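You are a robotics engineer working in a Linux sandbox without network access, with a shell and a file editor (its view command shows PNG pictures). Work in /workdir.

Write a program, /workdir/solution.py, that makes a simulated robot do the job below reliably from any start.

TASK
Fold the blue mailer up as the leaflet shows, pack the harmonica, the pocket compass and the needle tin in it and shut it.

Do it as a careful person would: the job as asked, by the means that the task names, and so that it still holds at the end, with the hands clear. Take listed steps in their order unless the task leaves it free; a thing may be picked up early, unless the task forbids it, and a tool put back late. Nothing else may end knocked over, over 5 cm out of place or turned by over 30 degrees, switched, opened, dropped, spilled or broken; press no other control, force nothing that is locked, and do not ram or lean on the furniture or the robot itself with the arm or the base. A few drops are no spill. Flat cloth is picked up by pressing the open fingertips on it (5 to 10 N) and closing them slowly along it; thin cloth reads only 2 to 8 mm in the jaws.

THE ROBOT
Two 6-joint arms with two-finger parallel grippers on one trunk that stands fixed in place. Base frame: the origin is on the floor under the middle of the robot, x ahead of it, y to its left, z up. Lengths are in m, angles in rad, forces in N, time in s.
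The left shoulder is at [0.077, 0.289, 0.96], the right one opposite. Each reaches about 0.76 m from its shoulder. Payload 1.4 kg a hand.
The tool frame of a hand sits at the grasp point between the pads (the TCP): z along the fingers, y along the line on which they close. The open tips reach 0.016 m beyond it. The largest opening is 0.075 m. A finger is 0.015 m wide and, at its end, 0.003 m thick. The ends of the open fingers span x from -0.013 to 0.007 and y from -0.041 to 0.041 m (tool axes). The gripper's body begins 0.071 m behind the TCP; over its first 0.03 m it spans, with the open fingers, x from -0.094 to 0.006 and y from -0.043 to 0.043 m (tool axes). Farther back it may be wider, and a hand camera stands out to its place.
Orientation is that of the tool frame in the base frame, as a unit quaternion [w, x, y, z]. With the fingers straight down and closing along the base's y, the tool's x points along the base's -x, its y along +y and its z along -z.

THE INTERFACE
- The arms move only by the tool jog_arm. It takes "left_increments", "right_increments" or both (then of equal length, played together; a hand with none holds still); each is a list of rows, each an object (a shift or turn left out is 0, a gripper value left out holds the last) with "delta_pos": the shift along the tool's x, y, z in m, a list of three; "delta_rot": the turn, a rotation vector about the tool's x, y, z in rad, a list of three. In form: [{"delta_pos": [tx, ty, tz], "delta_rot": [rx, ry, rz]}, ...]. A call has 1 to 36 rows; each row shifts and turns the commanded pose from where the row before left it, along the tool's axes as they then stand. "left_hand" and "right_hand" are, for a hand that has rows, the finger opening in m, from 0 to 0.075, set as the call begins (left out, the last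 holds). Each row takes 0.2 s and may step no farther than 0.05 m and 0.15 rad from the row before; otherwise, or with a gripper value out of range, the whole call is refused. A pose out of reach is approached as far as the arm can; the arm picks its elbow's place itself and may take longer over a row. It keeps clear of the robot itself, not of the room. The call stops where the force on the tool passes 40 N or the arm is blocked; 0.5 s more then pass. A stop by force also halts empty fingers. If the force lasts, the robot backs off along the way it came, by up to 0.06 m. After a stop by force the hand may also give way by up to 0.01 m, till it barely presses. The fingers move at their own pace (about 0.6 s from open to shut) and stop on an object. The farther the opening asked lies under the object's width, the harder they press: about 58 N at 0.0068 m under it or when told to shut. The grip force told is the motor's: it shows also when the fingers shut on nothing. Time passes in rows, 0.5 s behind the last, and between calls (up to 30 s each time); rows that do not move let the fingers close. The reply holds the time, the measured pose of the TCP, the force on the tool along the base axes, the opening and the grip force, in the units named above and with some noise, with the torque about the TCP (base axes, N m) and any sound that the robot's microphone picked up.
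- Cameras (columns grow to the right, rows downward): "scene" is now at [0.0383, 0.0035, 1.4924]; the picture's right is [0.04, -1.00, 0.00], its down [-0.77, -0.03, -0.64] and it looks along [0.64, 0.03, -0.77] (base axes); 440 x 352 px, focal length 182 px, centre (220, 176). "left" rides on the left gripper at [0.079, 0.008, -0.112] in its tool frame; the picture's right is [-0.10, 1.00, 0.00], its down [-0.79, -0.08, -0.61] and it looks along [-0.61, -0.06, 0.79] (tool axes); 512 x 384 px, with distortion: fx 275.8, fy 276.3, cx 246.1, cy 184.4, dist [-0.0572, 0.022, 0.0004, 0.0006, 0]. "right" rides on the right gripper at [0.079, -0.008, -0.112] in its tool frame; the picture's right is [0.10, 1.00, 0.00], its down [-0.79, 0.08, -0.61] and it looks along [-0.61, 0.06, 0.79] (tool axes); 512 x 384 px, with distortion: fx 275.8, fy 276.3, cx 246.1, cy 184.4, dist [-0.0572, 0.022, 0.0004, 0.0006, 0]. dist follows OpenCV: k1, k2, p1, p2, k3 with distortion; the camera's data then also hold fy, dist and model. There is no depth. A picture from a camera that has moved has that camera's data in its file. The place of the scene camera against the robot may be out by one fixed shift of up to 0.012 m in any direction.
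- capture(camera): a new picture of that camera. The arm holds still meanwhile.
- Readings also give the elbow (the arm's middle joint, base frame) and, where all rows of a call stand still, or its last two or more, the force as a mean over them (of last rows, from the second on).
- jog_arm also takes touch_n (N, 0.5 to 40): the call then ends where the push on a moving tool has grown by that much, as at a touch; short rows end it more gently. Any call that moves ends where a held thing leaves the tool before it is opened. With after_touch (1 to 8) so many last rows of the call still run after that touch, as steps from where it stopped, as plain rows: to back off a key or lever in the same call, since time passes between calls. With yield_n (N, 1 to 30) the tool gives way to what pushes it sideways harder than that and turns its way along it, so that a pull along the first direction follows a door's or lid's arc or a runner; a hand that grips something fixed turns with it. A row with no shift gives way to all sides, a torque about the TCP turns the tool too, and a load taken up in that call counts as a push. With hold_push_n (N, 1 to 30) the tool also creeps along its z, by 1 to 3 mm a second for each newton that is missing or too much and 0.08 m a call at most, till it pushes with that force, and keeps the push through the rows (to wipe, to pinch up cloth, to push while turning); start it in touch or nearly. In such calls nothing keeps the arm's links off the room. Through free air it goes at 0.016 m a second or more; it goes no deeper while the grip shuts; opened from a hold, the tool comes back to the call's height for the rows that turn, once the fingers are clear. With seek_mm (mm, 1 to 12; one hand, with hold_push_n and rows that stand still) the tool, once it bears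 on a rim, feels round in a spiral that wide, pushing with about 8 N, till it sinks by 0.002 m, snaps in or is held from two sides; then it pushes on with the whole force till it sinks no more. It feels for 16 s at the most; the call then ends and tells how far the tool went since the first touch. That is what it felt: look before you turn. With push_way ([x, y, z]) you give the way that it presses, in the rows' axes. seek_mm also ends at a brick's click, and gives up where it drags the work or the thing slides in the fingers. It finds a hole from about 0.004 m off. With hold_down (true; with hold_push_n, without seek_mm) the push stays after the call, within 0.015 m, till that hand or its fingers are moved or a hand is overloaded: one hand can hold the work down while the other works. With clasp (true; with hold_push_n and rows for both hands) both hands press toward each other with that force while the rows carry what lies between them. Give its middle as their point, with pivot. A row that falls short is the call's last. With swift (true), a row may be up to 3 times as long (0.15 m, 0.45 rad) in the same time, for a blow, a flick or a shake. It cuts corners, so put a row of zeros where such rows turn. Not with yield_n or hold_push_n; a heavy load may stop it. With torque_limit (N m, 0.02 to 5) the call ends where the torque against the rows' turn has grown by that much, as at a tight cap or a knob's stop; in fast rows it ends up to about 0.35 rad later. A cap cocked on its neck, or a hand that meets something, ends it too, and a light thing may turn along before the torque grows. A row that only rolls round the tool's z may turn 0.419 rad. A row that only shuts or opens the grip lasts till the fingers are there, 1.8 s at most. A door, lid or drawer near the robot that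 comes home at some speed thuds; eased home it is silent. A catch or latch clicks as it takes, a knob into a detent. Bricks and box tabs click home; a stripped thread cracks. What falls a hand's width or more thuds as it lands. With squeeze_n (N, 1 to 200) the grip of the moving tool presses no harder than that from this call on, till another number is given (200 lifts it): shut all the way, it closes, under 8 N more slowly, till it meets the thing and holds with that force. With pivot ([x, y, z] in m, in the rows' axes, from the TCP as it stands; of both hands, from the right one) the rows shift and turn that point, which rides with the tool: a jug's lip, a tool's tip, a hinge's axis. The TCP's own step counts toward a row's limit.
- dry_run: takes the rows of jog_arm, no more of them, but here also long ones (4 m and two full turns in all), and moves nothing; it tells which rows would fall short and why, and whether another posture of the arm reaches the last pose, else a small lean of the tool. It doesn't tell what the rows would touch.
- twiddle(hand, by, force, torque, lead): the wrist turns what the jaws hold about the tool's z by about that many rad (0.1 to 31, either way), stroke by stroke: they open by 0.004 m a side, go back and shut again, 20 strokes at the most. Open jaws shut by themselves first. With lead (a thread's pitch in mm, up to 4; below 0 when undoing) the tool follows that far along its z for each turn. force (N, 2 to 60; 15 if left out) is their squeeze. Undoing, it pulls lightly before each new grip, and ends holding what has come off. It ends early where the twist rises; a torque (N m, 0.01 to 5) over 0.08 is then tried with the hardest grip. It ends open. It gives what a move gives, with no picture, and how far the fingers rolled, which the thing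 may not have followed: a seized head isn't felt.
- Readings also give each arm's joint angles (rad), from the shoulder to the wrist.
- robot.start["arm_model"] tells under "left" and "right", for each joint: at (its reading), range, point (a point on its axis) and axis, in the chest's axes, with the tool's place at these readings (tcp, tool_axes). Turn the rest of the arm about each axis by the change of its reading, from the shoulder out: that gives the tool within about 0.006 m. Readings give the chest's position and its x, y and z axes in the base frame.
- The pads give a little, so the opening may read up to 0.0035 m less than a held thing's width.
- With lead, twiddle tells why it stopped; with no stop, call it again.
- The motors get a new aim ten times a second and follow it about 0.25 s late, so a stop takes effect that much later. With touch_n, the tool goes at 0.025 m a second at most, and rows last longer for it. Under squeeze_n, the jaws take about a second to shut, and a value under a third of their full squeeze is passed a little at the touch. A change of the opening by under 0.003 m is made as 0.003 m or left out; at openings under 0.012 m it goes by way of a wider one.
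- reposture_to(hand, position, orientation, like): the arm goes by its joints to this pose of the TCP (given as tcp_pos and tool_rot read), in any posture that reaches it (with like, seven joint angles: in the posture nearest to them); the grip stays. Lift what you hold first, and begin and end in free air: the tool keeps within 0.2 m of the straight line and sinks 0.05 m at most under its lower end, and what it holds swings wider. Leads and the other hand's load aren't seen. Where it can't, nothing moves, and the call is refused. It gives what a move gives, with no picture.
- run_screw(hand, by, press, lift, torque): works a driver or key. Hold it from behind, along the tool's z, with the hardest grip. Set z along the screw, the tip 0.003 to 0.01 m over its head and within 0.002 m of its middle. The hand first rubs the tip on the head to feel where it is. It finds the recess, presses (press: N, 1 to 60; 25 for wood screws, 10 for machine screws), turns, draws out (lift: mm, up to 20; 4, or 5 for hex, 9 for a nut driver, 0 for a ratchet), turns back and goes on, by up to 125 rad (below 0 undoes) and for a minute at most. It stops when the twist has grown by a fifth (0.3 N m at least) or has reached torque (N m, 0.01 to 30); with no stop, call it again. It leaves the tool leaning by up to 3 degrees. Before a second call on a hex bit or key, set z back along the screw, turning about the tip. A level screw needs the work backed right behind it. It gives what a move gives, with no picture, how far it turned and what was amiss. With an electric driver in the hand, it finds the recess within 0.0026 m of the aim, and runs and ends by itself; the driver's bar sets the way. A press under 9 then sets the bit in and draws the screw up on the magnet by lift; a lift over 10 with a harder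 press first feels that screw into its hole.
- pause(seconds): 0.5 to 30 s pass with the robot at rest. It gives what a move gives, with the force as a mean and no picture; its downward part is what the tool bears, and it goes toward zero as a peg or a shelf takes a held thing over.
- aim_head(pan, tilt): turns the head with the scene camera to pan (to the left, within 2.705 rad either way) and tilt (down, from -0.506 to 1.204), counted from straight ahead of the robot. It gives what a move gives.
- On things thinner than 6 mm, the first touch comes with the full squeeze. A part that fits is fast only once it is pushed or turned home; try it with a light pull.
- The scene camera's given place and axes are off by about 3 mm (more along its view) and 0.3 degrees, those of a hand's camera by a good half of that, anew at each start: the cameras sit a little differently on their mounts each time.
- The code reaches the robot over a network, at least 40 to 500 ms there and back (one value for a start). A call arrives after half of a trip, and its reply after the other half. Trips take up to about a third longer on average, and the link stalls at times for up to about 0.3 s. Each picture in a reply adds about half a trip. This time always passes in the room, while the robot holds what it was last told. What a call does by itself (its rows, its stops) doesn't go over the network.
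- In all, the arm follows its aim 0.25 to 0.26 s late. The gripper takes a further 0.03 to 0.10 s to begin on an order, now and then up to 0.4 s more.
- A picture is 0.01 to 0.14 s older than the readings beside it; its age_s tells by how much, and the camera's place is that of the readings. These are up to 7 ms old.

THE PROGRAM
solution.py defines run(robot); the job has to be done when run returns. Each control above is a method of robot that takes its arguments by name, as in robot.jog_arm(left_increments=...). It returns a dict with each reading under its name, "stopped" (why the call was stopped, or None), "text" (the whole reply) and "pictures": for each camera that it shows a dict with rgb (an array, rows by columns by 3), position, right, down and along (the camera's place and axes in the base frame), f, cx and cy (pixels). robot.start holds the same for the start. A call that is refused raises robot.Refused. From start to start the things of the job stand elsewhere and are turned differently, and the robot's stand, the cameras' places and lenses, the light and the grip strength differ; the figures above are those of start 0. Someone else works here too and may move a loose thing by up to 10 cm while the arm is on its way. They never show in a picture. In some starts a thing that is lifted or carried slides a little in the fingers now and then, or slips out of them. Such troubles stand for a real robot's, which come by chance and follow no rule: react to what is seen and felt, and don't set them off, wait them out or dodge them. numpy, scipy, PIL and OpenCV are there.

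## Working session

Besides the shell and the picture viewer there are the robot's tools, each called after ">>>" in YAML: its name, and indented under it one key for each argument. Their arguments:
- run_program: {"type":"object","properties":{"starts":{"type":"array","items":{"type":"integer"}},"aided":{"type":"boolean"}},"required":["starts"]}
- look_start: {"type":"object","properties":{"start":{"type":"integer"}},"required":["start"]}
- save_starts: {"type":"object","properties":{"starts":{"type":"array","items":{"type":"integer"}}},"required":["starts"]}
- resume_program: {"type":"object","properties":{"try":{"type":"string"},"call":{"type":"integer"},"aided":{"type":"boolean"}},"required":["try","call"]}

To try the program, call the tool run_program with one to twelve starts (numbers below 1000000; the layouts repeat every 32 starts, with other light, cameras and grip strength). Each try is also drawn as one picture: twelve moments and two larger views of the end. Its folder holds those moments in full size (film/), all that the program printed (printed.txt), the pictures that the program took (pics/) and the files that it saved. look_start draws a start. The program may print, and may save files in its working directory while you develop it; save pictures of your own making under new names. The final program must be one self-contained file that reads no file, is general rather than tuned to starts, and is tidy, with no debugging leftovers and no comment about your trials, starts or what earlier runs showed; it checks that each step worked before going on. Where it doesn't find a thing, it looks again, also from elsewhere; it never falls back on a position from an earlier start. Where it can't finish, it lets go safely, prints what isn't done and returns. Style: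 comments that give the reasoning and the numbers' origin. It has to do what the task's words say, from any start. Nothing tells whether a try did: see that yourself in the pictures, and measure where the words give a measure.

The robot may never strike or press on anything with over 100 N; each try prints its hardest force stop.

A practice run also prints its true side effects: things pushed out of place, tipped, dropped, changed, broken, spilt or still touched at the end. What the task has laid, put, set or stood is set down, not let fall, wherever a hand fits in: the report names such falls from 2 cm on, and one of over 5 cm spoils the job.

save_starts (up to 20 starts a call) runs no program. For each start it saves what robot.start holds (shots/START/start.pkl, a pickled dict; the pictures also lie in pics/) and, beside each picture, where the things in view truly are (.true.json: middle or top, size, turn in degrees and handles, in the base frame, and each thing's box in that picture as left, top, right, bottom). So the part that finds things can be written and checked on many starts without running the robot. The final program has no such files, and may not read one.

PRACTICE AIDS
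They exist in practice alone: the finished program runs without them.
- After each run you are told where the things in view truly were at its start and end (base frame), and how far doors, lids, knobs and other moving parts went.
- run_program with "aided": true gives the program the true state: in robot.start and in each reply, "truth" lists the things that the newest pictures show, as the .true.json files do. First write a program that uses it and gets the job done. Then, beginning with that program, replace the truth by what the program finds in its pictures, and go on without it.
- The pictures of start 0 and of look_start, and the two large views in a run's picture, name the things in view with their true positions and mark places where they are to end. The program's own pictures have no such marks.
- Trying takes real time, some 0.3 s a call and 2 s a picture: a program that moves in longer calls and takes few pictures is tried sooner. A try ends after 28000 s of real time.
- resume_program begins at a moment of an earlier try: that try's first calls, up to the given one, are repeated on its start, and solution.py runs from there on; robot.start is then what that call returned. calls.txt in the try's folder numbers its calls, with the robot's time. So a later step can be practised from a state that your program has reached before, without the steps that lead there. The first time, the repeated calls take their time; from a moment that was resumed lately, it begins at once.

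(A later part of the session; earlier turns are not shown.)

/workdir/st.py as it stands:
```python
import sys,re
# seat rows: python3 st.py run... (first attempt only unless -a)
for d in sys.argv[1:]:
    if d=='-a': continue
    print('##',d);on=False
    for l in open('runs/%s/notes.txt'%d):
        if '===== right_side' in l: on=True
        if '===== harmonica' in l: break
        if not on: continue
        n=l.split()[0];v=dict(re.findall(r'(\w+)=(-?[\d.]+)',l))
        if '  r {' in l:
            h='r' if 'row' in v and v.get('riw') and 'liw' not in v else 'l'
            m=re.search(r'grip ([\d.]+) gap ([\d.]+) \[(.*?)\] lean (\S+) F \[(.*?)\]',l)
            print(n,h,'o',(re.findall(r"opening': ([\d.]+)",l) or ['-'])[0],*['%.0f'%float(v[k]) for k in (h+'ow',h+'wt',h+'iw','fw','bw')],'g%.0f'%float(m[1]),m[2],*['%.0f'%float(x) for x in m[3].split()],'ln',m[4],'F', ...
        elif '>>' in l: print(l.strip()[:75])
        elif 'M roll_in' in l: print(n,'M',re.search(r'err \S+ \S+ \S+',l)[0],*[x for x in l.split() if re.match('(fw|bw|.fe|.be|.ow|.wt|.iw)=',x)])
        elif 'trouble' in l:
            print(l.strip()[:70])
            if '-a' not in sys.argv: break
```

```bash
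cd /workdir && python3 st.py 078_start{54,57,45,37,47,60,34,44} | grep -v "held thing" | cut -c1-100; python3 st.py -a 078_start52 078_start41 | awk '/trouble/{c++} c>=1' | grep -v "held thing" | head -42 | cut -c1-100
```

```text
## 078_start54
698 M err -6 1 -1.0 fw=85(+5) bw=89(-3) lfe=88(-4) lbe=86(+5) rfe=85 rbe=88(+7) row=44
704 M err -6 0 -1.0 fw=85(+5) bw=89 lfe=88(-4) lbe=86(+5) rfe=85 rbe=88(+8) row=44
734 r o 0 90 70 110 86 90 g56 8.5 32 -85 25 ln -0.3 F -1 0 5
737 r o - 90 71 109 86 90 g56 8.5 29 -86 22 ln 0.4 F -1 1 12
739 r o 0.012 90 70 109 86 90 g2 12.7 21 -88 12 ln 1.6 F -0 1 11
742 r o - 90 69 110 86 90 g11 13.4 19 -88 6 ln 5.8 F -6 -2 28
747 r o 0 90 70 111 86 90 g56 8.5 18 -88 15 ln -0.1 F 2 1 0
750 r o - 90 70 111 86 90 g56 8.5 16 -88 12 ln 0.0 F 5 4 1
752 r o 0.012 90 78 102 86 90 g1 12.7 12 -90 11 ln 1.7 F 4 5 2
753    >> 894.0 heard: click
755 r o - 90 94 86 86 90 g16 13.1 9 -91 1 ln 6.1 F -11 -1 31
829 M err -3 2 0.0 fw=89(+8) bw=89 lfe=88(+10) lbe=84(+20) low=40 rfe=90 rbe=90 row=90 rwt=85(+6) ri
861 l o 0 90 70 110 89 89 g56 8.5 32 77 28 ln -0.7 F -0 -2 4
864 l o - 90 70 110 89 89 g56 8.5 30 77 25 ln -0.2 F -1 -3 12
865    >> 1011.5 heard: click
866 l o 0.012 90 89 92 89 89 g3 12.9 20 80 12 ln 0.3 F 2 -3 8
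869 l o - 90 93 87 89 89 g7 13.5 18 81 9 ln 3.9 F -3 1 24
## 078_start57
722 M err -6 1 -0.4 fw=78(+12) bw=87(-3) lfe=89(-4) lbe=87(+3) rfe=84 rbe=84(+11) row=57(-17)
752 r o 0 90 70 111 80 88 g59 8.4 27 -84 17 ln 0.1 F -2 -0 6
755 r o - 90 70 110 80 88 g59 8.4 26 -85 15 ln 0.7 F -2 1 13
757 r o 0.012 90 70 109 80 88 g0 12.3 26 -85 15 ln 1.6 F -3 0 17
760 r o - 90 69 110 80 88 g10 14.1 22 -86 9 ln 5.8 F -7 -3 35
763 r o 0 90 70 111 80 88 g59 8.4 26 -84 16 ln 0.1 F -0 -0 1
766 r o - 90 70 110 80 88 g59 8.4 24 -85 15 ln 0.7 F 4 3 3
768 r o 0.012 90 69 110 80 87 g5 10.6 22 -84 15 ln 1.4 F 2 2 7
771 r o - 90 69 110 80 87 g20 14.3 22 -88 9 ln 7.9 F -8 -2 37
776 r o 0 90 70 111 80 87 g59 8.4 25 -83 16 ln -0.2 F -0 1 -1
779 r o - 90 70 111 80 87 g59 8.4 23 -84 15 ln -0.0 F 5 2 5
781 r o 0.012 90 69 110 80 87 g1 12.5 21 -85 15 ln -0.3 F 4 1 6
782    >> 991.2 heard: click
784 r o - 90 84 96 80 87 g5 13.3 20 -88 7 ln 4.5 F -11 -2 34
852 M err -1 3 0.3 fw=88(+15) bw=88 lfe=89(+3) lbe=85(+13) low=41 rfe=89 rbe=89 row=90(-3) rwt=84(+6
882 l o 0 90 70 111 88 89 g59 8.6 30 77 24 ln -1.3 F 2 -4 5
885 l o - 90 70 110 88 89 g58 8.6 27 78 21 ln -0.5 F 2 -4 11
887 l o 0.012 90 70 109 88 88 g3 12.9 20 80 12 ln -0.1 F 1 -1 10
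890 l o - 90 69 110 88 89 g11 14.3 17 81 5 ln 3.9 F -4 4 26
893 l o 0 90 71 110 88 89 g59 8.6 21 79 15 ln -1.4 F 2 -4 -0
896 l o - 90 72 108 88 89 g59 8.6 18 82 12 ln -0.1 F 4 -5 4
897    >> 1118.2 heard: click
898 l o 0.012 90 81 100 88 89 g1 12.7 14 85 10 ln 1.1 F 3 -4 4
901 l o - 90 94 86 89 89 g9 14.1 11 88 2 ln 6.6 F -3 0 27
## 078_start45
649 M err -4 2 -0.9 fw=90 bw=89 lfe=88(-4) lbe=90 rfe=87(-3) rbe=86(+11) row=40(-3)
681 r o 0 90 71 109 90 89 g58 8.6 31 -86 19 ln 0.5 F -2 -1 4
684 r o - 90 71 109 90 89 g58 8.5 29 -89 17 ln 1.5 F -0 1 11
685    >> 882.6 heard: click
686 r o 0.012 90 92 89 90 89 g0 11.4 24 -90 10 ln 2.0 F 2 2 12
689 r o - 90 94 86 90 89 g10 13.1 22 -95 4 ln 7.0 F -4 -2 28
759 M err -1 0 -0.2 fw=89(+6) bw=89 lfe=88(-3) lbe=87(+18) low=42 rfe=90 rbe=90 row=90(-3) rwt=94(-6
791 l o 0 90 70 110 89 89 g58 8.6 31 84 23 ln -1.0 F 2 -2 3
794 l o - 90 71 109 89 89 g58 8.3 28 83 20 ln -0.6 F 1 -3 11
796 l o 0.012 90 69 110 89 89 g3 13.0 22 84 12 ln -0.2 F 1 -0 10
797    >> 1007.9 heard: click
799 l o - 90 93 87 89 89 g9 13.9 18 86 5 ln 3.7 F -4 2 26
## 078_start37
688 M err -6 -1 -0.0 fw=83(+7) bw=88 lfe=88(-3) lbe=88(+5) rfe=86(-3) rbe=82(+16) row=42
694 M err -6 -1 0.2 fw=83(+7) bw=88 lfe=88(-3) lbe=88(+5) rfe=86(-3) rbe=82(+18) row=42
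724 r o 0 90 72 108 83 89 g53 8.6 28 -87 25 ln -0.2 F -1 1 5
727 r o - 90 73 107 83 89 g53 8.4 26 -87 23 ln 0.4 F 1 1 10
728    >> 1006.8 heard: click
729 r o 0.012 90 81 100 88 89 g1 12.7 14 -89 9 ln 1.4 F 1 0 11
732 r o - 90 81 99 87 89 g7 13.8 12 -92 2 ln 4.2 F -8 -2 30
804 M err -1 2 1.3 fw=89(+12) bw=89 lfe=88 lbe=86(+17) low=41 rfe=90 rbe=90 row=90 rwt=83(+8) riw=98
835 l o 0 90 69 111 88 88 g53 8.4 30 82 25 ln -0.4 F -1 -2 4
838 l o - 90 69 111 88 88 g53 8.4 27 82 22 ln 0.2 F 0 -3 10
840 l o 0.012 90 69 109 88 88 g0 12.7 21 85 13 ln 0.9 F 1 -2 9
842    >> 1146.2 heard: click
843 l o - 90 95 86 88 88 g2 13.0 18 87 7 ln 5.4 F -3 -0 25
## 078_start47
722 M err -3 4 0.2 fw=89 bw=88 lfe=88(-4) lbe=91 rfe=87(-4) rbe=86(+8) row=58(-20)
756 r o 0 90 69 112 89 89 g59 8.5 33 -87 28 ln -0.4 F 0 1 4
759 r o - 90 69 111 89 89 g58 8.5 31 -87 25 ln 0.6 F -3 1 15
761 r o 0.012 90 70 108 89 89 g0 12.6 23 -87 14 ln 1.2 F 0 1 9
764 r o - 90 69 109 89 89 g11 14.4 20 -89 8 ln 6.1 F -5 -5 29
767 r o 0 90 68 112 89 89 g58 8.1 18 -86 15 ln 0.1 F -0 1 -2
770 r o - 90 68 112 89 89 g58 8.1 16 -88 13 ln 0.6 F 3 4 2
772 r o 0.012 90 77 104 88 89 g2 12.6 10 -90 9 ln 2.1 F 1 4 2
775 r o - 90 79 101 90 89 g11 14.1 9 -92 4 ln 6.3 F -6 -5 30
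776    >> 968.0 heard: click
778 r o 0 90 80 101 90 89 g58 8.5 13 -87 10 ln 0.6 F -0 1 -2
781 r o - 90 80 101 90 89 g58 8.5 12 -88 9 ln 0.6 F 2 2 1
783 r o 0.012 90 80 100 89 89 g1 12.6 11 -89 8 ln 0.7 F 2 2 5
786 r o - 90 82 99 91 89 g5 13.3 10 -91 4 ln 4.1 F -6 -5 30
858 M err -3 -3 -0.0 fw=89(+9) bw=89 lfe=88 lbe=86(+14) low=41 rfe=90 rbe=90 row=90 rwt=83(+8) riw=9
887 l o 0 90 76 93 89 89 g49 15.5 30 80 25 ln -1.2 F -6 5 9
890 l o - 90 75 105 89 89 g57 8.5 28 85 22 ln 1.0 F -2 -0 12
891    >> 1089.0 heard: click
892 l o 0.012 90 93 88 89 89 g5 12.6 21 89 10 ln 2.0 F 1 1 12
895 l o - 90 93 86 89 89 g11 13.3 17 91 5 ln 6.6 F -4 4 27
## 078_start60
790 M err -6 1 -0.3 fw=84(+3) bw=87 lfe=88(-3) lbe=86(+4) rfe=86(-3) rbe=81(+7) row=42
796 M err -6 2 -0.3 fw=84(+3) bw=87 lfe=88(-3) lbe=86(+4) rfe=86(-3) rbe=81(+7) row=42 rwt=1(+3)
828 r o 0 90 70 110 86 88 g59 8.5 29 -86 23 ln -0.2 F 0 1 5
831 r o - 90 71 109 86 88 g59 8.5 26 -88 20 ln 0.4 F 0 1 13
832    >> 1028.9 heard: click
833 r o 0.012 90 92 88 88 88 g3 12.9 16 -90 8 ln 1.6 F 2 1 7
836 r o - 90 94 86 88 88 g10 13.9 13 -92 2 ln 5.3 F -6 -3 30
904 M err -2 -2 -0.1 fw=88(+14) bw=88 lfe=88(-5) lbe=83(+13) low=41 rfe=90 rbe=90 row=90 rwt=93 riw=
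936 l o 0 90 68 112 89 88 g59 8.5 31 83 25 ln 0.1 F -2 2 4
939 l o - 90 69 111 89 88 g59 8.5 30 84 22 ln 0.8 F -1 -0 12
941 l o 0.012 90 69 108 89 88 g3 12.9 25 84 15 ln 1.2 F -1 -1 10
944 l o - 90 69 108 89 89 g9 13.9 23 88 8 ln 5.3 F -2 3 27
947 l o 0 90 69 111 88 88 g59 8.5 26 85 17 ln -0.8 F 2 -4 -2
950 l o - 90 69 111 88 88 g59 8.2 23 86 15 ln 0.3 F 4 -4 4
952 l o 0.012 90 69 110 88 88 g3 12.6 21 87 15 ln 0.8 F 3 -3 4
953    >> 1158.2 heard: click
955 l o - 90 94 86 88 88 g5 13.3 17 92 5 ln 7.5 F -1 0 26
## 078_start34
728 M err -3 1 -0.9 fw=86(+8) bw=86 lfe=88(-4) lbe=86(+4) rfe=86 rbe=85(+10) row=43
734 M err -3 -0 -0.6 fw=86(+10) bw=86 lfe=88(-4) lbe=86(+4) rfe=86 rbe=85(+11) row=43
763 r o 0 90 79 89 86 87 g46 16.7 30 -82 26 ln -1.6 F -6 -4 9
766 r o - 90 76 92 86 87 g41 16.0 27 -82 24 ln -1.2 F -2 -2 13
768 r o 0.012 90 75 94 86 87 g32 15.6 26 -83 24 ln -1.0 F -2 -1 11
769    >> 952.2 heard: click
773 r o - 90 94 87 88 87 g6 10.3 22 -88 9 ln 4.1 F -1 1 20
845 M err -4 3 0.6 fw=89(+7) bw=88 lfe=88(-5) lbe=86(+26) low=44 rfe=90 rbe=90 row=90 rwt=94(-4) riw
875 l o 0 90 69 111 89 88 g54 8.4 32 82 24 ln -0.8 F -1 -2 5
878 l o - 90 69 111 89 88 g54 8.4 30 83 23 ln -0.0 F -0 -4 12
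879    >> 1069.8 heard: click
880 l o 0.012 90 82 98 88 88 g0 12.5 24 85 14 ln 0.4 F 1 -3 7
883 l o - 90 94 87 89 89 g8 14.1 21 88 7 ln 4.9 F -5 2 30
## 078_start44
957 M err -4 3 -0.5 fw=88(+6) bw=87 lfe=87(-3) lbe=87(+4) rfe=86 rbe=84(+11) row=44
989 r o 0 90 70 110 88 88 g37 8.7 30 -84 26 ln 0.4 F -3 -1 5
992 r o - 90 70 110 88 87 g36 8.7 27 -83 23 ln 0.7 F -1 0 11
993    >> 1316.9 heard: click
994 r o 0.012 90 89 91 88 87 g0 11.7 18 -86 10 ln 1.7 F 2 2 6
997 r o - 90 94 86 88 87 g7 12.6 15 -86 5 ln 4.9 F -4 -0 26
1067 M err -3 3 -0.7 fw=89(+9) bw=89 lfe=88(-6) lbe=85(+15) low=40 rfe=90 rbe=90 row=90(-4) rwt=94(-
1096 l o 0 90 70 110 89 89 g52 8.4 33 80 23 ln -0.6 F 0 -1 6
1099 l o - 90 71 110 89 89 g51 8.4 31 82 20 ln 0.2 F 0 -2 11
1100    >> 1440.0 heard: click
1101 l o 0.012 90 91 90 89 89 g5 13.2 24 84 12 ln 0.6 F 2 -1 11
1104 l o - 90 91 88 89 89 g10 14.1 22 88 5 ln 4.2 F -4 2 25
730 730 trouble: the right side has not clicked home @ fold_side:2027
765 M err -5 1 -0.2 fw=82(+11) bw=90 lfe=82(+3) lbe=88 rfe=90(-14) rbe=90(-14) row=90 rwt=78(-26) ri
793 r o 0 90 80 100 82 90 g59 8.6 24 -85 19 ln -0.6 F 0 1 2
794    >> 1156.5 heard: click
796 r o - 90 80 100 87 90 g59 8.5 23 -85 17 ln 0.2 F 1 3 10
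798 r o 0.012 90 89 91 88 90 g0 11.5 17 -86 10 ln 0.7 F 0 2 9
801 r o - 90 94 86 88 90 g7 12.6 15 -88 6 ln 4.8 F -5 -1 26
872 M err -2 2 -0.0 fw=89(+10) bw=90 lfe=82(+4) lbe=82(+22) low=44 rfe=90 rbe=90 row=90(-5) rwt=94(-
903 l o 0 90 71 110 89 90 g59 8.5 35 82 25 ln -0.6 F -0 -1 4
906 l o - 90 71 109 89 90 g59 8.4 32 82 22 ln -0.2 F 1 -2 8
908 l o 0.012 90 70 109 89 90 g1 12.6 25 84 13 ln 0.4 F 1 -2 10
911 l o - 90 69 86 89 90 g10 14.0 21 84 8 ln 4.5 F -4 4 28
913    >> 1313.3 stopped in row 3 (left hand): the arm was blocked; the com
916 l o 0 90 93 88 89 90 g59 8.6 44 74 57 ln -3.1 F -7 3 12
919 l o - 90 94 86 89 90 g59 8.6 41 74 53 ln -1.0 F -7 1 20
921 l o 0.012 90 93 88 89 90 g1 11.8 17 88 10 ln 2.2 F 1 -3 8
924 l o - 90 94 86 89 90 g10 13.3 15 88 6 ln 6.3 F -5 0 27
929 l o 0 90 94 87 89 90 g59 8.5 20 87 12 ln 0.4 F 1 -1 1
932 l o - 90 94 87 89 90 g59 8.5 18 86 10 ln 0.3 F 2 -3 5
934 l o 0.012 90 94 87 89 90 g2 12.8 17 88 10 ln 0.4 F 1 -2 6
937 l o - 90 94 86 89 90 g9 14.0 15 89 5 ln 5.5 F -8 4 28
946 946 trouble: the left side has not clicked home @ fold_side:2027
984 M err -2 2 -0.6 fw=89(+5) bw=90 lfe=89 lbe=89(+10) low=90(+5) lwt=94(-26) liw=86(+32) rfe=90 rbe
1014 l o 0 90 91 89 89 90 g59 8.6 24 83 14 ln -0.2 F 0 -0 4
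1017 l o - 90 91 89 90 90 g59 8.6 22 83 11 ln -0.1 F 2 -4 9
1019 l o 0.012 90 92 89 90 90 g3 12.1 21 84 10 ln 1.2 F -1 -2 10
1022 l o - 90 94 86 90 90 g10 13.2 17 87 6 ln 4.6 F -2 1 25
1025 l o 0 90 93 88 90 90 g59 8.6 23 83 14 ln -0.3 F 1 -0 0
1028 l o - 90 93 87 90 90 g59 8.6 20 84 11 ln -0.1 F 2 -4 4
1030 l o 0.012 90 93 87 90 90 g2 11.9 17 86 10 ln 1.5 F 2 -4 6
1033 l o - 90 94 86 90 90 g8 13.0 12 89 2 ln 6.6 F -3 -0 28
1038 l o 0 90 93 87 90 90 g59 8.6 18 84 13 ln -0.8 F 1 -2 -1
1041 l o - 90 93 87 90 90 g58 8.6 15 84 11 ln -0.8 F 2 -3 4
1043 l o 0.012 90 94 87 90 90 g3 12.2 15 85 10 ln -0.7 F 1 -1 7
1046 l o - 90 94 86 90 90 g10 13.4 11 87 3 ln 4.9 F -4 3 29
1055 1055 trouble: the left side has not clicked home @ fold_side:2027
1059    >> 1496.5 left hand out of reach, approached as far as the arm can:
1094 M err -2 2 0.1 fw=89(+6) bw=90 lfe=89 lbe=89 low=90(+4) lwt=93 liw=86(+9) rfe=90 rbe=90 row=90(
1122 l o 0 90 92 89 90 90 g59 8.6 24 83 14 ln -0.5 F -1 -1 4
1125 l o - 90 92 89 90 90 g59 8.6 22 82 11 ln -0.3 F 1 -3 10
1127 l o 0.012 90 92 88 90 90 g2 12.0 21 83 11 ln 0.7 F 1 -2 10
1130 l o - 90 94 86 90 90 g9 13.1 19 84 7 ln 4.9 F -4 2 26
```

```bash
cd /workdir; ls; wc -l dev/*; cat dev/p_fold.py
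```

```text
__pycache__
cal1.py
cal2.py
cal3.py
cal4.py
det.py
det2.py
dev
flat1.py
flat2.py
fm.sh
geo.py
inb.py
inh.py
it1.py
it2.py
it3.py
kin.py
kp.py
last.sh
lib.py
look58.py
m1.py
m2.py
m3.py
m4.py
mk.sh
mock.py
mont.py
nt.sh
off.py
old
p1.py
p2.py
p3.py
p4.py
p5.py
pics
plan.py
r1.py
reach.py
rect.py
room.py
runs
shots
slot.py
solution.py
st.py
start0
sv.py
t1.py
t2.py
tab.py
top.py
v
wing.py
   134 dev/a_base.py
   281 dev/b_arm.py
   116 dev/c_box.py
   330 dev/d_see.py
    12 dev/e1.py
    10 dev/e2.py
     6 dev/e3.py
    13 dev/e4.py
   160 dev/f_room.py
    77 dev/log.py
   199 dev/m_work.py
   226 dev/n_pack.py
   110 dev/o_place.py
   388 dev/p_fold.py
   172 dev/q_job.py
    94 dev/x_util.py
  2328 total


class Folder(Placer):
    """The hands' moves on the mailer. Card springs back by over a third of a bend, so each crease is bent to about
    145 degrees and held there to stay near 90."""

    def approach(self, arm, aim, tip, opening, loose=()):
        """Hover at the pose that aim() gives and measure the mailer from there, until the two agree."""
        for _ in range(3):
            pos, rot = aim()
            self.travel(arm, pos, rot, tip, opening)
            self.body.settle(arm, within=3 * MM, rounds=1)
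            self.measure(None, *self.arms, loose=loose)
            if np.linalg.norm(aim()[0] - pos) < 0.015:
                break

    # ---- holding the mailer

    def hold(self, arm, spot, panel='floor', lean=35, pitch=10, force=21, brace=5, via=(0, 0, 0.07)):
        """Press the shut fingers on a level panel, braced against the other hand's push."""
        body, tip, level = self.body, (5, 3 * arm.side, 14), self.box.folds.copy()

        def place():
            return self.box.folded(level).point((*spot, CARD / 2), panel) + CARD / 2 * MM * UP

        self.aside(body.other(arm))
        self.approach(arm, lambda: (place() + self.box.way(via), self.hand(arm, lean, pitch)), tip, 0)
        point = place()
        body.follow(Way(arm, tip).to(point + 0.012 * UP, self.hand(arm, lean, pitch), speed=0.02))
        body.settle(arm, within=2 * MM, rounds=2)
        body.follow(Way(arm, tip).to(point, speed=0.005).to(push=-force * UP - brace * arm.side * self.hand(arm)[:, 1], rows=4))

    def unhold(self, arm, via=(0, 0, 0.08)):
        self.body.follow(Way(arm, arm.tip / MM).by(-arm.lag()[:3] * (1, 1, 0), push=np.zeros(6), rows=3).by(self.box.way(via), speed=0.015))

    def pinch(self, arm, name, grip, opening, folds):
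        """Take a panel by its faces, coming in along the fingers. The jaws set the creases to these folds.
        grip(mailer) gives the pose."""
        def hover():
            pos, rot = grip(self.box.folded(folds))
            return pos - 0.075 * rot[:, 2], rot

        self.aside(self.body.other(arm))
        self.approach(arm, hover, TIP, opening)
        self.box = self.box.folded(folds)
        pos, rot = grip(self.box)
        self.body.follow(Way(arm, TIP).to(pos - 0.06 * rot[:, 2], rot, speed=0.012))
        self.body.settle(arm, within=2 * MM, rounds=2)
        self.body.follow(Way(arm, TIP).to(pos, speed=0.012))
        self.close_on(arm, name)

    def close_on(self, arm, name):
        """Shut gently, in two steps, and note where the hand sits on the panel."""
        thickness = 9 * MM if name == 'floor' else CARD * MM
        self.body.settle(arm, within=1.5 * MM, rounds=2)
        self.body.rest(arm, opening=thickness + 0.006)
        self.body.rest(arm, rows=3, opening=0)
        print('   pinch', name, arm.hand, '%.1f' % (arm.gap * 1e3))
        if not -0.002 < arm.gap - thickness < 0.002:
            raise Trouble('the %s hand has missed the %s' % (arm.hand, name))
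        pos, rot = arm.pose(arm.q_aim, np.array(TIP) * MM)
        self.held = name, self.box.local(pos, name), self.box.frame(name)[0].T @ rot

    def pinch_front(self, arm):
        """Take the standing front wall from above, the hand leaning away along it."""
        tilt = rot_x(-30 * arm.side) @ rot_z(-90 * arm.side) @ DOWN
        self.pinch(arm, FRONT, lambda box: (box.point((-90, 45 * arm.side, CARD / 2), FRONT), rot_z(box.yaw) @ tilt), 0.036, {FRONT: 90})

    def pinch_tuck(self, arm):
        """Take the tuck flap from above. That holds the lid, leaning back a little so that its wings clear the sides."""
        tilt = rot_y(-10) @ rot_x(-30 * arm.side) @ rot_z(-90 * arm.side) @ DOWN
        self.pinch(arm, TUCK, lambda box: (box.point((232, 35 * arm.side, CARD / 2), TUCK), rot_z(box.yaw) @ tilt), 0.06, {LID: -6, TUCK: 16})

    def pinch_side(self, arm):
        self.pinch(arm, 'floor', lambda box: (box.point((-5, 85 * arm.side, 32)), self.hand(arm, 0, 28)), 0.04, {})

    def pinch_ear(self, arm):
        """Take the folded back ear from above and bear down on it, which sets the back wall upright."""
        name = arm.hand + ' back ear'

        def grip(box):
            rot = box.frame(name)[0] @ box.folded({BACK: 90}).frame(name)[0].T @ self.hand(arm, 0, 40)
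            return box.point((82, 115 * arm.side, CARD / 2), name), rot

        self.pinch(arm, name, grip, 0.036, {name: 90})
        self.carry(arm, self.box.sweep([BACK], [self.box.folds[BACK]], [90.1], step=4))

    def carry(self, arm, states, weight=0.0):
        """Take the pinched panel through these states of the mailer, bearing down on it with a weight (N)."""
        (name, spot, rot), way = self.held, Way(arm, TIP)
        for box in states:
            way.to(box.point(spot, name), box.frame(name)[0] @ rot, push=-weight * UP)
        self.body.follow(way)
        self.box = states[-1]

    def move_to(self, arm, place):
        start, end = self.box.state()[:3], np.array(place)
        count = int(max(abs(end - start)[2] / 3, np.linalg.norm((end - start)[:2]) / 0.01)) + 2
        self.carry(arm, [self.box.moved(*at) for at in np.linspace(start, end, count)])
        self.body.settle(arm, within=1.5 * MM, rounds=3)

    def press_down(self, arm):
        self.body.follow(Way(arm, TIP).to(push=-12 * UP, rows=3))

    def roll_box(self, arm, angle):
        """Tip the pinched mailer about the edge of its floor on the holder's side."""
        name, spot, rot = self.held
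        edge, spin = self.box.point((0, 88 * arm.side, 0)), turn(self.box.way((1, 0, 0)), -angle * arm.side * DEG)
        pos, rot = edge + spin @ (self.box.point(spot, name) - edge), spin @ self.box.frame(name)[0] @ rot
        self.body.follow(Way(arm, TIP).to(push=np.zeros(6), rows=2).to(pos + angle * MM * UP, rot, rows=4))
        self.body.settle(arm, within=1.5 * MM, rounds=2)

    # ---- bending creases

    def lift(self, arm, name, spot, moment, end_on=12.0):
        """Start a flat flap: a pad presses end-on against its cut edge and carries it up to 44 degrees by friction.
        The first 21 degrees of a bend are elastic; the crease's moment (N m) grows over them."""
        body, panel, gap = self.body, PANELS[name], 30
        tip, spot = (1, gap / 2 * arm.side, 14), np.array([*spot, 0.0])
        radius = (spot - panel.hinge) @ panel.outward * MM
        self.approach(arm, lambda: (self.box.point(spot + 10 * panel.outward, name) + 0.06 * UP, self.hand(arm, 8)), tip, gap * MM)
        box, rot = self.box, self.hand(arm, 8)
        start, outward = box.point(spot, name), box.way(panel.outward, name)
        body.follow(Way(arm, tip).to(start + 0.007 * (outward + UP), rot, speed=0.015))
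        body.settle(arm, within=2 * MM, rounds=2)
        body.follow(Way(arm, tip).to(start + 0.005 * outward, push=-3 * UP, speed=0.004).to(start, push=-3 * UP - 5 * outward, rows=3)
                    .to(push=-3 * UP - end_on * outward, rows=3).to(push=-end_on * outward, rows=2))

        def station(fold, share):
            bent = box.folded({name: fold})
            along, normal = bent.way(panel.outward, name), bent.way(UP, name)
            return bent.point(spot, name), rot, normal * share * moment / radius - end_on * along, [normal]

        finger, rest = Finger(arm, tip, [7]), box.folds[name]
        if self.steer({finger: [station(fold, min(1, (fold - rest) / 21)) for fold in np.arange(rest + 2, 45, 2)]}, 3, astray=0.022):
            self.steer({finger: [station(44 - 21 * s, 1 - s) for s in np.linspace(0.2, 1, 5)]}, 5)
        self.box = box.folded({name: 12})
        body.follow(Way(arm, tip).to(push=np.zeros(3), rows=3).by(0.025 * self.box.way(panel.outward, name), speed=0.01).by(0.04 * UP, speed=0.02))

    def tilt_up(self, arm, name, spot, angle, pitch=8, seconds=0, holder=None):
        """Slide one finger's pad under a flap's edge and raise it. Where the flap lies flat, the hand that holds the
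        mailer tips it for that moment."""
        body, gap, panel = self.body, 40, PANELS[name]
        tip = (3, gap / 2 * arm.side, 16)

        def under(out):
            point = self.box.point((*spot, 0), name) + out * self.box.way(panel.outward)
            return np.r_[point[:2], TABLE + 0.006 if holder else max(TABLE + 0.004, point[2] - 0.008)]

        self.approach(arm, lambda: (under(0.04) + 0.05 * UP, self.hand(arm, 53, pitch)), tip, gap * MM)
        box, outward = self.box, self.box.way(panel.outward)
        if holder:
            self.roll_box(holder, 5)
        body.follow(Way(arm, tip).to(under(0.033), self.hand(arm, 53, pitch), speed=0.012))
        body.settle(arm, within=1.5 * MM, rounds=2)
        body.follow(Way(arm, tip).to(under(0.008), speed=0.005))
        if holder:
            self.roll_box(holder, 0)
            self.press_down(holder)

        def station(fold):
            bent = box.folded({name: fold})
            normal, along = bent.way(UP, name), bent.way(panel.outward, name)
            return bent.point((*spot, 0), name), self.hand(arm, np.interp(fold, (0, 120), (53, 38)), pitch), 3 * normal, [normal, along]

        self.bend(Finger(arm, tip, (9, 2.5)), station, box.folds[name], angle, seconds, 0.65 * angle)
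        body.follow(Way(arm, tip).to(station(0.4 * angle)[0] + 0.01 * outward, push=np.zeros(6), speed=0.008).by(0.035 * outward, speed=0.01))
        self.box = box.folded({name: 0.6 * (angle - 9)})

    def bend(self, finger, station, first, angle, seconds, back_to):
        """Push a flap to an angle, hold it, and go back with it so that it doesn't snap."""
        self.steer({finger: [station(fold) for fold in np.r_[np.arange(first, angle, 5), [angle] * 6]]})
        if seconds:
            self.robot.pause(seconds=seconds)
        self.steer({finger: [station(fold) for fold in np.arange(angle, back_to, -6)]})

    def scoop(self, arm, name, spot, pitch=22, opening=0.026):
        """Take a low flap by its faces: the lower finger goes under its edge and lifts it into line with the jaws."""
        body, panel = self.body, PANELS[name]

        def under(out):
            raised = self.box.folded({name: max(self.box.folds[name], 36)})
            along, normal = -raised.way(panel.outward, name), raised.way(UP, name)
            across = cross(normal, along)
            rot = np.array([across, normal, along]).T * (np.array([1, 1, 1]) if across[0] < 0 else np.array([-1, -1, 1]))
            point = self.box.point((*spot, 0), name) + out * self.box.way(panel.outward, panel.parent)
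            point[2] = max(TABLE + 0.007, point[2] - 0.008)
            return point + opening / 2 * normal, rot @ rot_y(-pitch)

        self.approach(arm, lambda: (under(0.046)[0] + 0.05 * UP, under(0)[1]), TIP, opening)
        body.follow(Way(arm, TIP).to(*under(0.036), speed=0.012))
        body.settle(arm, within=2 * MM, rounds=2)
        body.follow(Way(arm, TIP).to(under(0.006)[0], speed=0.006))
        self.box = self.box.folded({name: max(self.box.folds[name], 36)})
        body.follow(Way(arm, TIP).to(self.box.point((*spot, CARD / 2), name), speed=0.005))
        self.close_on(arm, name)

    def raise_lid(self, arm):
        """Lift the back wall by the far end of the lid; a light pull along the lid keeps the creases between straight."""
        self.scoop(arm, TUCK, (253, 0))
        box, (_, spot, rot), chain = self.box, self.held, (BACK, LID, TUCK)

        def station(bent, pull):
            return (bent.point(spot, TUCK), bent.frame(TUCK)[0] @ rot, bent.way((pull, 0, 0), LID),
                    [bent.way(UP, LID), np.r_[0, 0, 0, bent.way((0, 1, 0))]])

        finger, start = Finger(arm, TIP, (10, 0.6)), [box.folds[name] for name in chain]
        self.steer({finger: [station(bent, 1) for bent in box.sweep(chain, start, (start[0] + 15, 8, 14), (80, 8, 7), step=4)]})
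        self.robot.pause(seconds=5)
        self.steer({finger: [station(bent, 0) for bent in box.sweep(chain, (80, 8, 7), (45, 2, 17), step=4)]})
        self.let_go(arm)
        self.box = box.folded({BACK: 40, LID: 0, TUCK: 17})

    def push_wall(self, arm, name, v, angle, last_lean, pitch):
        """Reach in under a wall that is raised a little, and push it over with the shut fingertips."""
        body, tip, outward = self.body, (3, -2 * arm.side, 16), PANELS[name].outward
        spot = 99.5 * outward + (0, v, 0)

        def station(fold):
            bent = self.box.folded({name: fold})
            normal, along = bent.way(UP, name), bent.way(outward, name)
            return (bent.point(spot, name), self.hand(arm, np.interp(fold, (70, 120), (56, last_lean)), pitch),
                    normal * np.clip((fold - self.box.folds[name] + 8) / 12, 0, 4), [normal, along])

        def ahead(out, up=0.0):
            pos, rot = station(max(16, self.box.folds[name] - 25))[:2]
            return pos + self.box.way(out * outward + up * UP), rot

        far = np.interp(self.box.folds[name], (40, 80), (0.17, 0.05)) if name == BACK else 0.03   # clear of the lid
        self.approach(arm, lambda: ahead(far + 0.03, 0.02), tip, 0, loose=[name])
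        if self.box.folds[name] < 15:
            raise Trouble('the %s lies too low to reach under it' % name)
        body.follow(Way(arm, tip).to(*ahead(far, 0.008 * (name == BACK)), speed=0.012))
        body.settle(arm, within=2 * MM, rounds=2)
        body.follow(Way(arm, tip).to(*ahead(0), speed=0.008))
        self.bend(Finger(arm, tip, (9, 2.5)), station, max(20, self.box.folds[name] - 20), angle, 15, 95)
        body.follow(Way(arm, tip).to(station(70)[0] + self.box.way(0.03 * outward), push=np.zeros(6), speed=0.008))
        # Near the end of the bend, the ears meet the flat side walls and are bent back a little.
        self.box = self.box.folded({name: 86, **{ear: -14 for ear in CREASES if PANELS[ear].parent == name and ear.endswith('ear')}})

    def push_flap(self, arm, name):
        """Bend an ear or a wing of the lid in with the shut fingertips."""
        body, tip, panel = self.body, (1, 0, 11), PANELS[name]
        u, v, angle, pitch, force = {FRONT: (-72, 123, 140, 15, 1.0), BACK: (72, 123, 138, 24, 1.0), LID: (172, 119, 159, 40, 1.6)}[panel.parent]

        def station(fold):
            bent = self.box.folded({name: fold})
            normal = bent.way(UP, name)
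            return (bent.point((u, v * arm.side, -4), name), self.hand(arm, 52, np.interp(fold, (90, 140), (27, pitch))),
                    normal * np.clip(fold / 12, 0, force), [normal, bent.way(panel.outward, name)])

        def beside(fold, out, up):
            pos, rot = station(fold)[:2]
            return pos + self.box.way((0, out * arm.side, up)), rot

        first = self.box.folds[name] - 20
        self.approach(arm, lambda: beside(first, 0.045, 0.035), tip, 0)
        body.follow(Way(arm, tip).to(*beside(first, 0, 0), speed=0.012))
        body.settle(arm, within=2 * MM, rounds=2)
        self.bend(Finger(arm, tip, (5, 2.5)), station, first + 6, angle, 12, 75)
        body.follow(Way(arm, tip).to(station(60)[0], push=np.zeros(6), speed=0.008).to(beside(60, 0.05, 0.03)[0], speed=0.012))
        self.box = self.box.folded({name: 84})

    def roll_in(self, arm):
        """One finger sweeps the side over its ears and down inside, both squeeze it double, and the palm between
        them presses on its top until the tabs are in the floor."""
        body, side, gap, pitch = self.body, arm.side, 50, 48
        tip = (4, -side * gap / 2, 15)

        def station(v, w, lean, force, slope):
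            normal, along = (self.box.way((0, side * np.sin(a * DEG), -np.cos(a * DEG))) for a in (slope, slope - 90))
            return self.box.point((26, side * v, w)), self.hand(arm, lean, pitch), force * normal, [normal, along]

        # The path (v, w, lean, force, slope of the card) follows the inner wall's end as it swings in.
        keys = [(88.3 + 108 * np.cos(a * DEG), 108 * np.sin(a * DEG), 52, 1.5 * min(1, (a - 30) / 40), a - 180) for a in range(30, 91, 5)]
        path = np.array([(88, 108, 52, 3, -90), (70, 102, 50, 3, -68), (55, 91, 45, 3, -45), (47, 78, 34, 3, -22),
                         (44.7, 66, 25, 3, 0), (42, 50, 15, 3, 20), (42, 33, 6, 3, 35)])
        keys += list(np.linspace(path[:-1], path[1:], 5, axis=1)[:, 1:].reshape(-1, 5))
        self.approach(arm, lambda: (station(*keys[0])[0] + self.box.way((0, 0.04 * side, 0.01)), station(*keys[0])[1]), tip, gap * MM,
                      loose=[arm.hand + ' outer wall'])
        if self.box.folds[arm.hand + ' outer wall'] < 20:
            raise Trouble('the %s side has not come up' % arm.hand)
        box, stations = self.box, [station(*key) for key in keys]
        body.follow(Way(arm, tip).to(*stations[0][:2], speed=0.01))
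        body.settle(arm, within=2 * MM, rounds=2)
        self.steer({Finger(arm, tip, (9, 2.5)): stations + stations[-1:] * 4})
        tip, rot = (4, 0, 15), self.hand(arm, 0, pitch)
        body.follow(Way(arm, tip).to(box.point((26, side * 72, 28)), rot, push=-2 * UP, rows=3), openings={arm: 0.036})
        body.follow(Way(arm, tip).to(box.point((26, side * 82, 22)), push=-1 * UP, rows=3), openings={arm: 0.022})
        clicked = self.seat(arm, pitch)
        self.let_go(arm, back=0.09)
        self.box = box.folded({arm.hand + name: 90 for name in (' outer wall', ' wall top', ' inner wall')})
        return clicked

    def seat(self, arm, pitch):
        body, box, side, tip, palm = self.body, self.box, arm.side, (4, 0, 15), (6, 0, -71)
        body.heard = ''
        for twist in (0.6, 1.0, 0.4):
            torque = box.way((side * twist, 0, 0))
            body.follow(Way(arm, tip).to(box.point((26, side * 85, 20)), self.hand(arm, 0, pitch), push=np.zeros(6), rows=3))
            body.rest(arm, rows=3, opening=0)
            body.follow(Way(arm, tip).to(push=np.r_[-8 * UP, torque], rows=3))
            body.rest(arm, rows=1)
            body.rest(arm, rows=3, opening=0.012)
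            body.follow(Way(arm, palm).to(box.point((-39, side * 84, 66)), self.hand(arm, -2, pitch), speed=0.004).to(push=np.r_[-22 * UP, torque], rows=3))
            body.rest(arm, rows=3)
            if 'click' in body.heard:
                return True
        return False

    def bend_tuck(self, arm):
        """Bend the pinched tuck flap forward as far as the wrist can follow; 10 N keep the mailer from sliding."""
        chain = (LID, TUCK)
        self.press_down(arm)
        self.carry(arm, self.box.sweep(chain, (-6, 16), (-12, 88), step=3), weight=10)
        WATCH(self, {Finger(arm, TIP, [0]): 0}, 0)
        self.robot.pause(seconds=5)
        self.carry(arm, self.box.sweep(chain, (-12, 88), (-5, 50), step=3), weight=6)

    def back_up(self, arm):
        """Set the shut fingertips behind the back wall, as a stop that keeps the mailer from sliding away."""
        tip = (5, 0, 13)

        def behind(out, back):
            rot = self.hand(arm, 55, -4)
            return self.box.point((53 + out, 0, 48)) - back * rot[:, 2], rot

        self.aside(self.body.other(arm))
        self.approach(arm, lambda: behind(30, 0.03), tip, 0)
        self.body.follow(Way(arm, tip).to(*behind(10, 0), speed=0.012))
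        self.body.settle(arm, within=1.5 * MM, rounds=2)
        self.body.follow(Way(arm, tip).to(*behind(0, 0), speed=0.003))

    def close_lid(self, arm, tuck=117):
        """Straddle the corner between lid and tuck flap: the front finger pushes the flap down, the jaws carry the
        corner as a wedge into the mailer, and the rear finger presses the lid home. The flap passes the front wall
        from 107 degrees on, and at 115 it meets the wings. Bent beyond 130 it would no longer press on that wall,
        which is what holds the lid."""
        body, v, chain = self.body, 8 * arm.side, (LID, TUCK)

        def hand(pitch):
            return rot_z(self.box.yaw) @ rot_y(-pitch) @ rot_x(-20 * arm.side) @ rot_z(-90 * arm.side) @ DOWN

        def on_tuck(bent, force, pitch=1, closing=0):
            normal, out = bent.way(UP, TUCK), np.interp(bent.folds[TUCK], (50, 110, tuck), (37, 44, 40))
            return (bent.point((214.1 + out, v, 0), TUCK), hand(pitch), force * normal + closing * bent.way(UP, LID),
                    [normal, bent.way((1, 0, 0), TUCK)])

        def wedge(fold):
            return on_tuck(self.box.folded({LID: fold, TUCK: tuck}), 4.5, 1 + fold / 2, min(1.5, fold / 10))

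        def on_lid(fold, pitch, force):
            bent = self.box.folded({LID: fold})
            normal = bent.way(UP, LID)
            return bent.point((214.1 - 42, v, 0), LID), hand(pitch), force * normal, [normal, bent.way((1, 0, 0), LID)]

        def jaws(gap, side, station):
            finger.tip = (2, side * arm.side * gap / 2, 16)
            body.follow(finger.way([station] * 2), openings={arm: gap * MM})
            WATCH(self, {finger: 0}, gap)
            finger.make_up(station[3])

        finger = Finger(arm, (2, -arm.side * 26, 16), (3, 2.5))
        self.back_up(body.other(arm))
        self.approach(arm, lambda: (on_tuck(self.box, 0)[0] + 0.04 * UP, hand(10)), finger.tip, 0.052)
        lid, first = (self.box.folds[name] for name in chain)
        body.follow(Way(arm, finger.tip).to(on_tuck(self.box, 0)[0] + 0.01 * UP, hand(1), speed=0.008))
        body.settle(arm, within=1.5 * MM, rounds=3)
        self.steer({finger: [on_tuck(bent, min(2.5, (bent.folds[TUCK] - first) / 8)) for bent in self.box.sweep(chain, (lid, first), (lid + 2, 90), (0, 110), step=4)]})
        finger = Finger(arm, finger.tip, (1.5, 4))
        jaws(40, -1, wedge(2))
        self.steer({finger: [wedge(fold) for fold in [*range(4, 46, 3), *range(46, 69, 2), 68, 68]]})
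        finger = Finger(arm, finger.tip, (5, 2.5))
        for gap, pitch in ((48, 24), (54, 14), (66, 8)):
            jaws(gap, 1, on_lid(69, pitch, 2.5))
        self.steer({finger: [on_lid(fold, 8, 4) for fold in [*range(72, 94, 3), 94, 94]]})
        self.robot.pause(seconds=5)
        body.follow(Way(arm, finger.tip).by(0.06 * UP, push=np.zeros(3), speed=0.004))
        self.box = self.box.folded({LID: 90, TUCK: 90})

    def press_lid(self, arm):
        """Press the lid down near its front edge. Returns how high above the table the fingertips have come to rest."""
        self.box = self.box.folded({LID: 90, TUCK: 90})
        self.hold(arm, (190, 15 * arm.side), LID, lean=10, pitch=15, force=14, brace=0)
        self.robot.pause(seconds=10)
        height = arm.pose(tip=arm.tip)[0][2] - TABLE
        self.unhold(arm)
        return height
```

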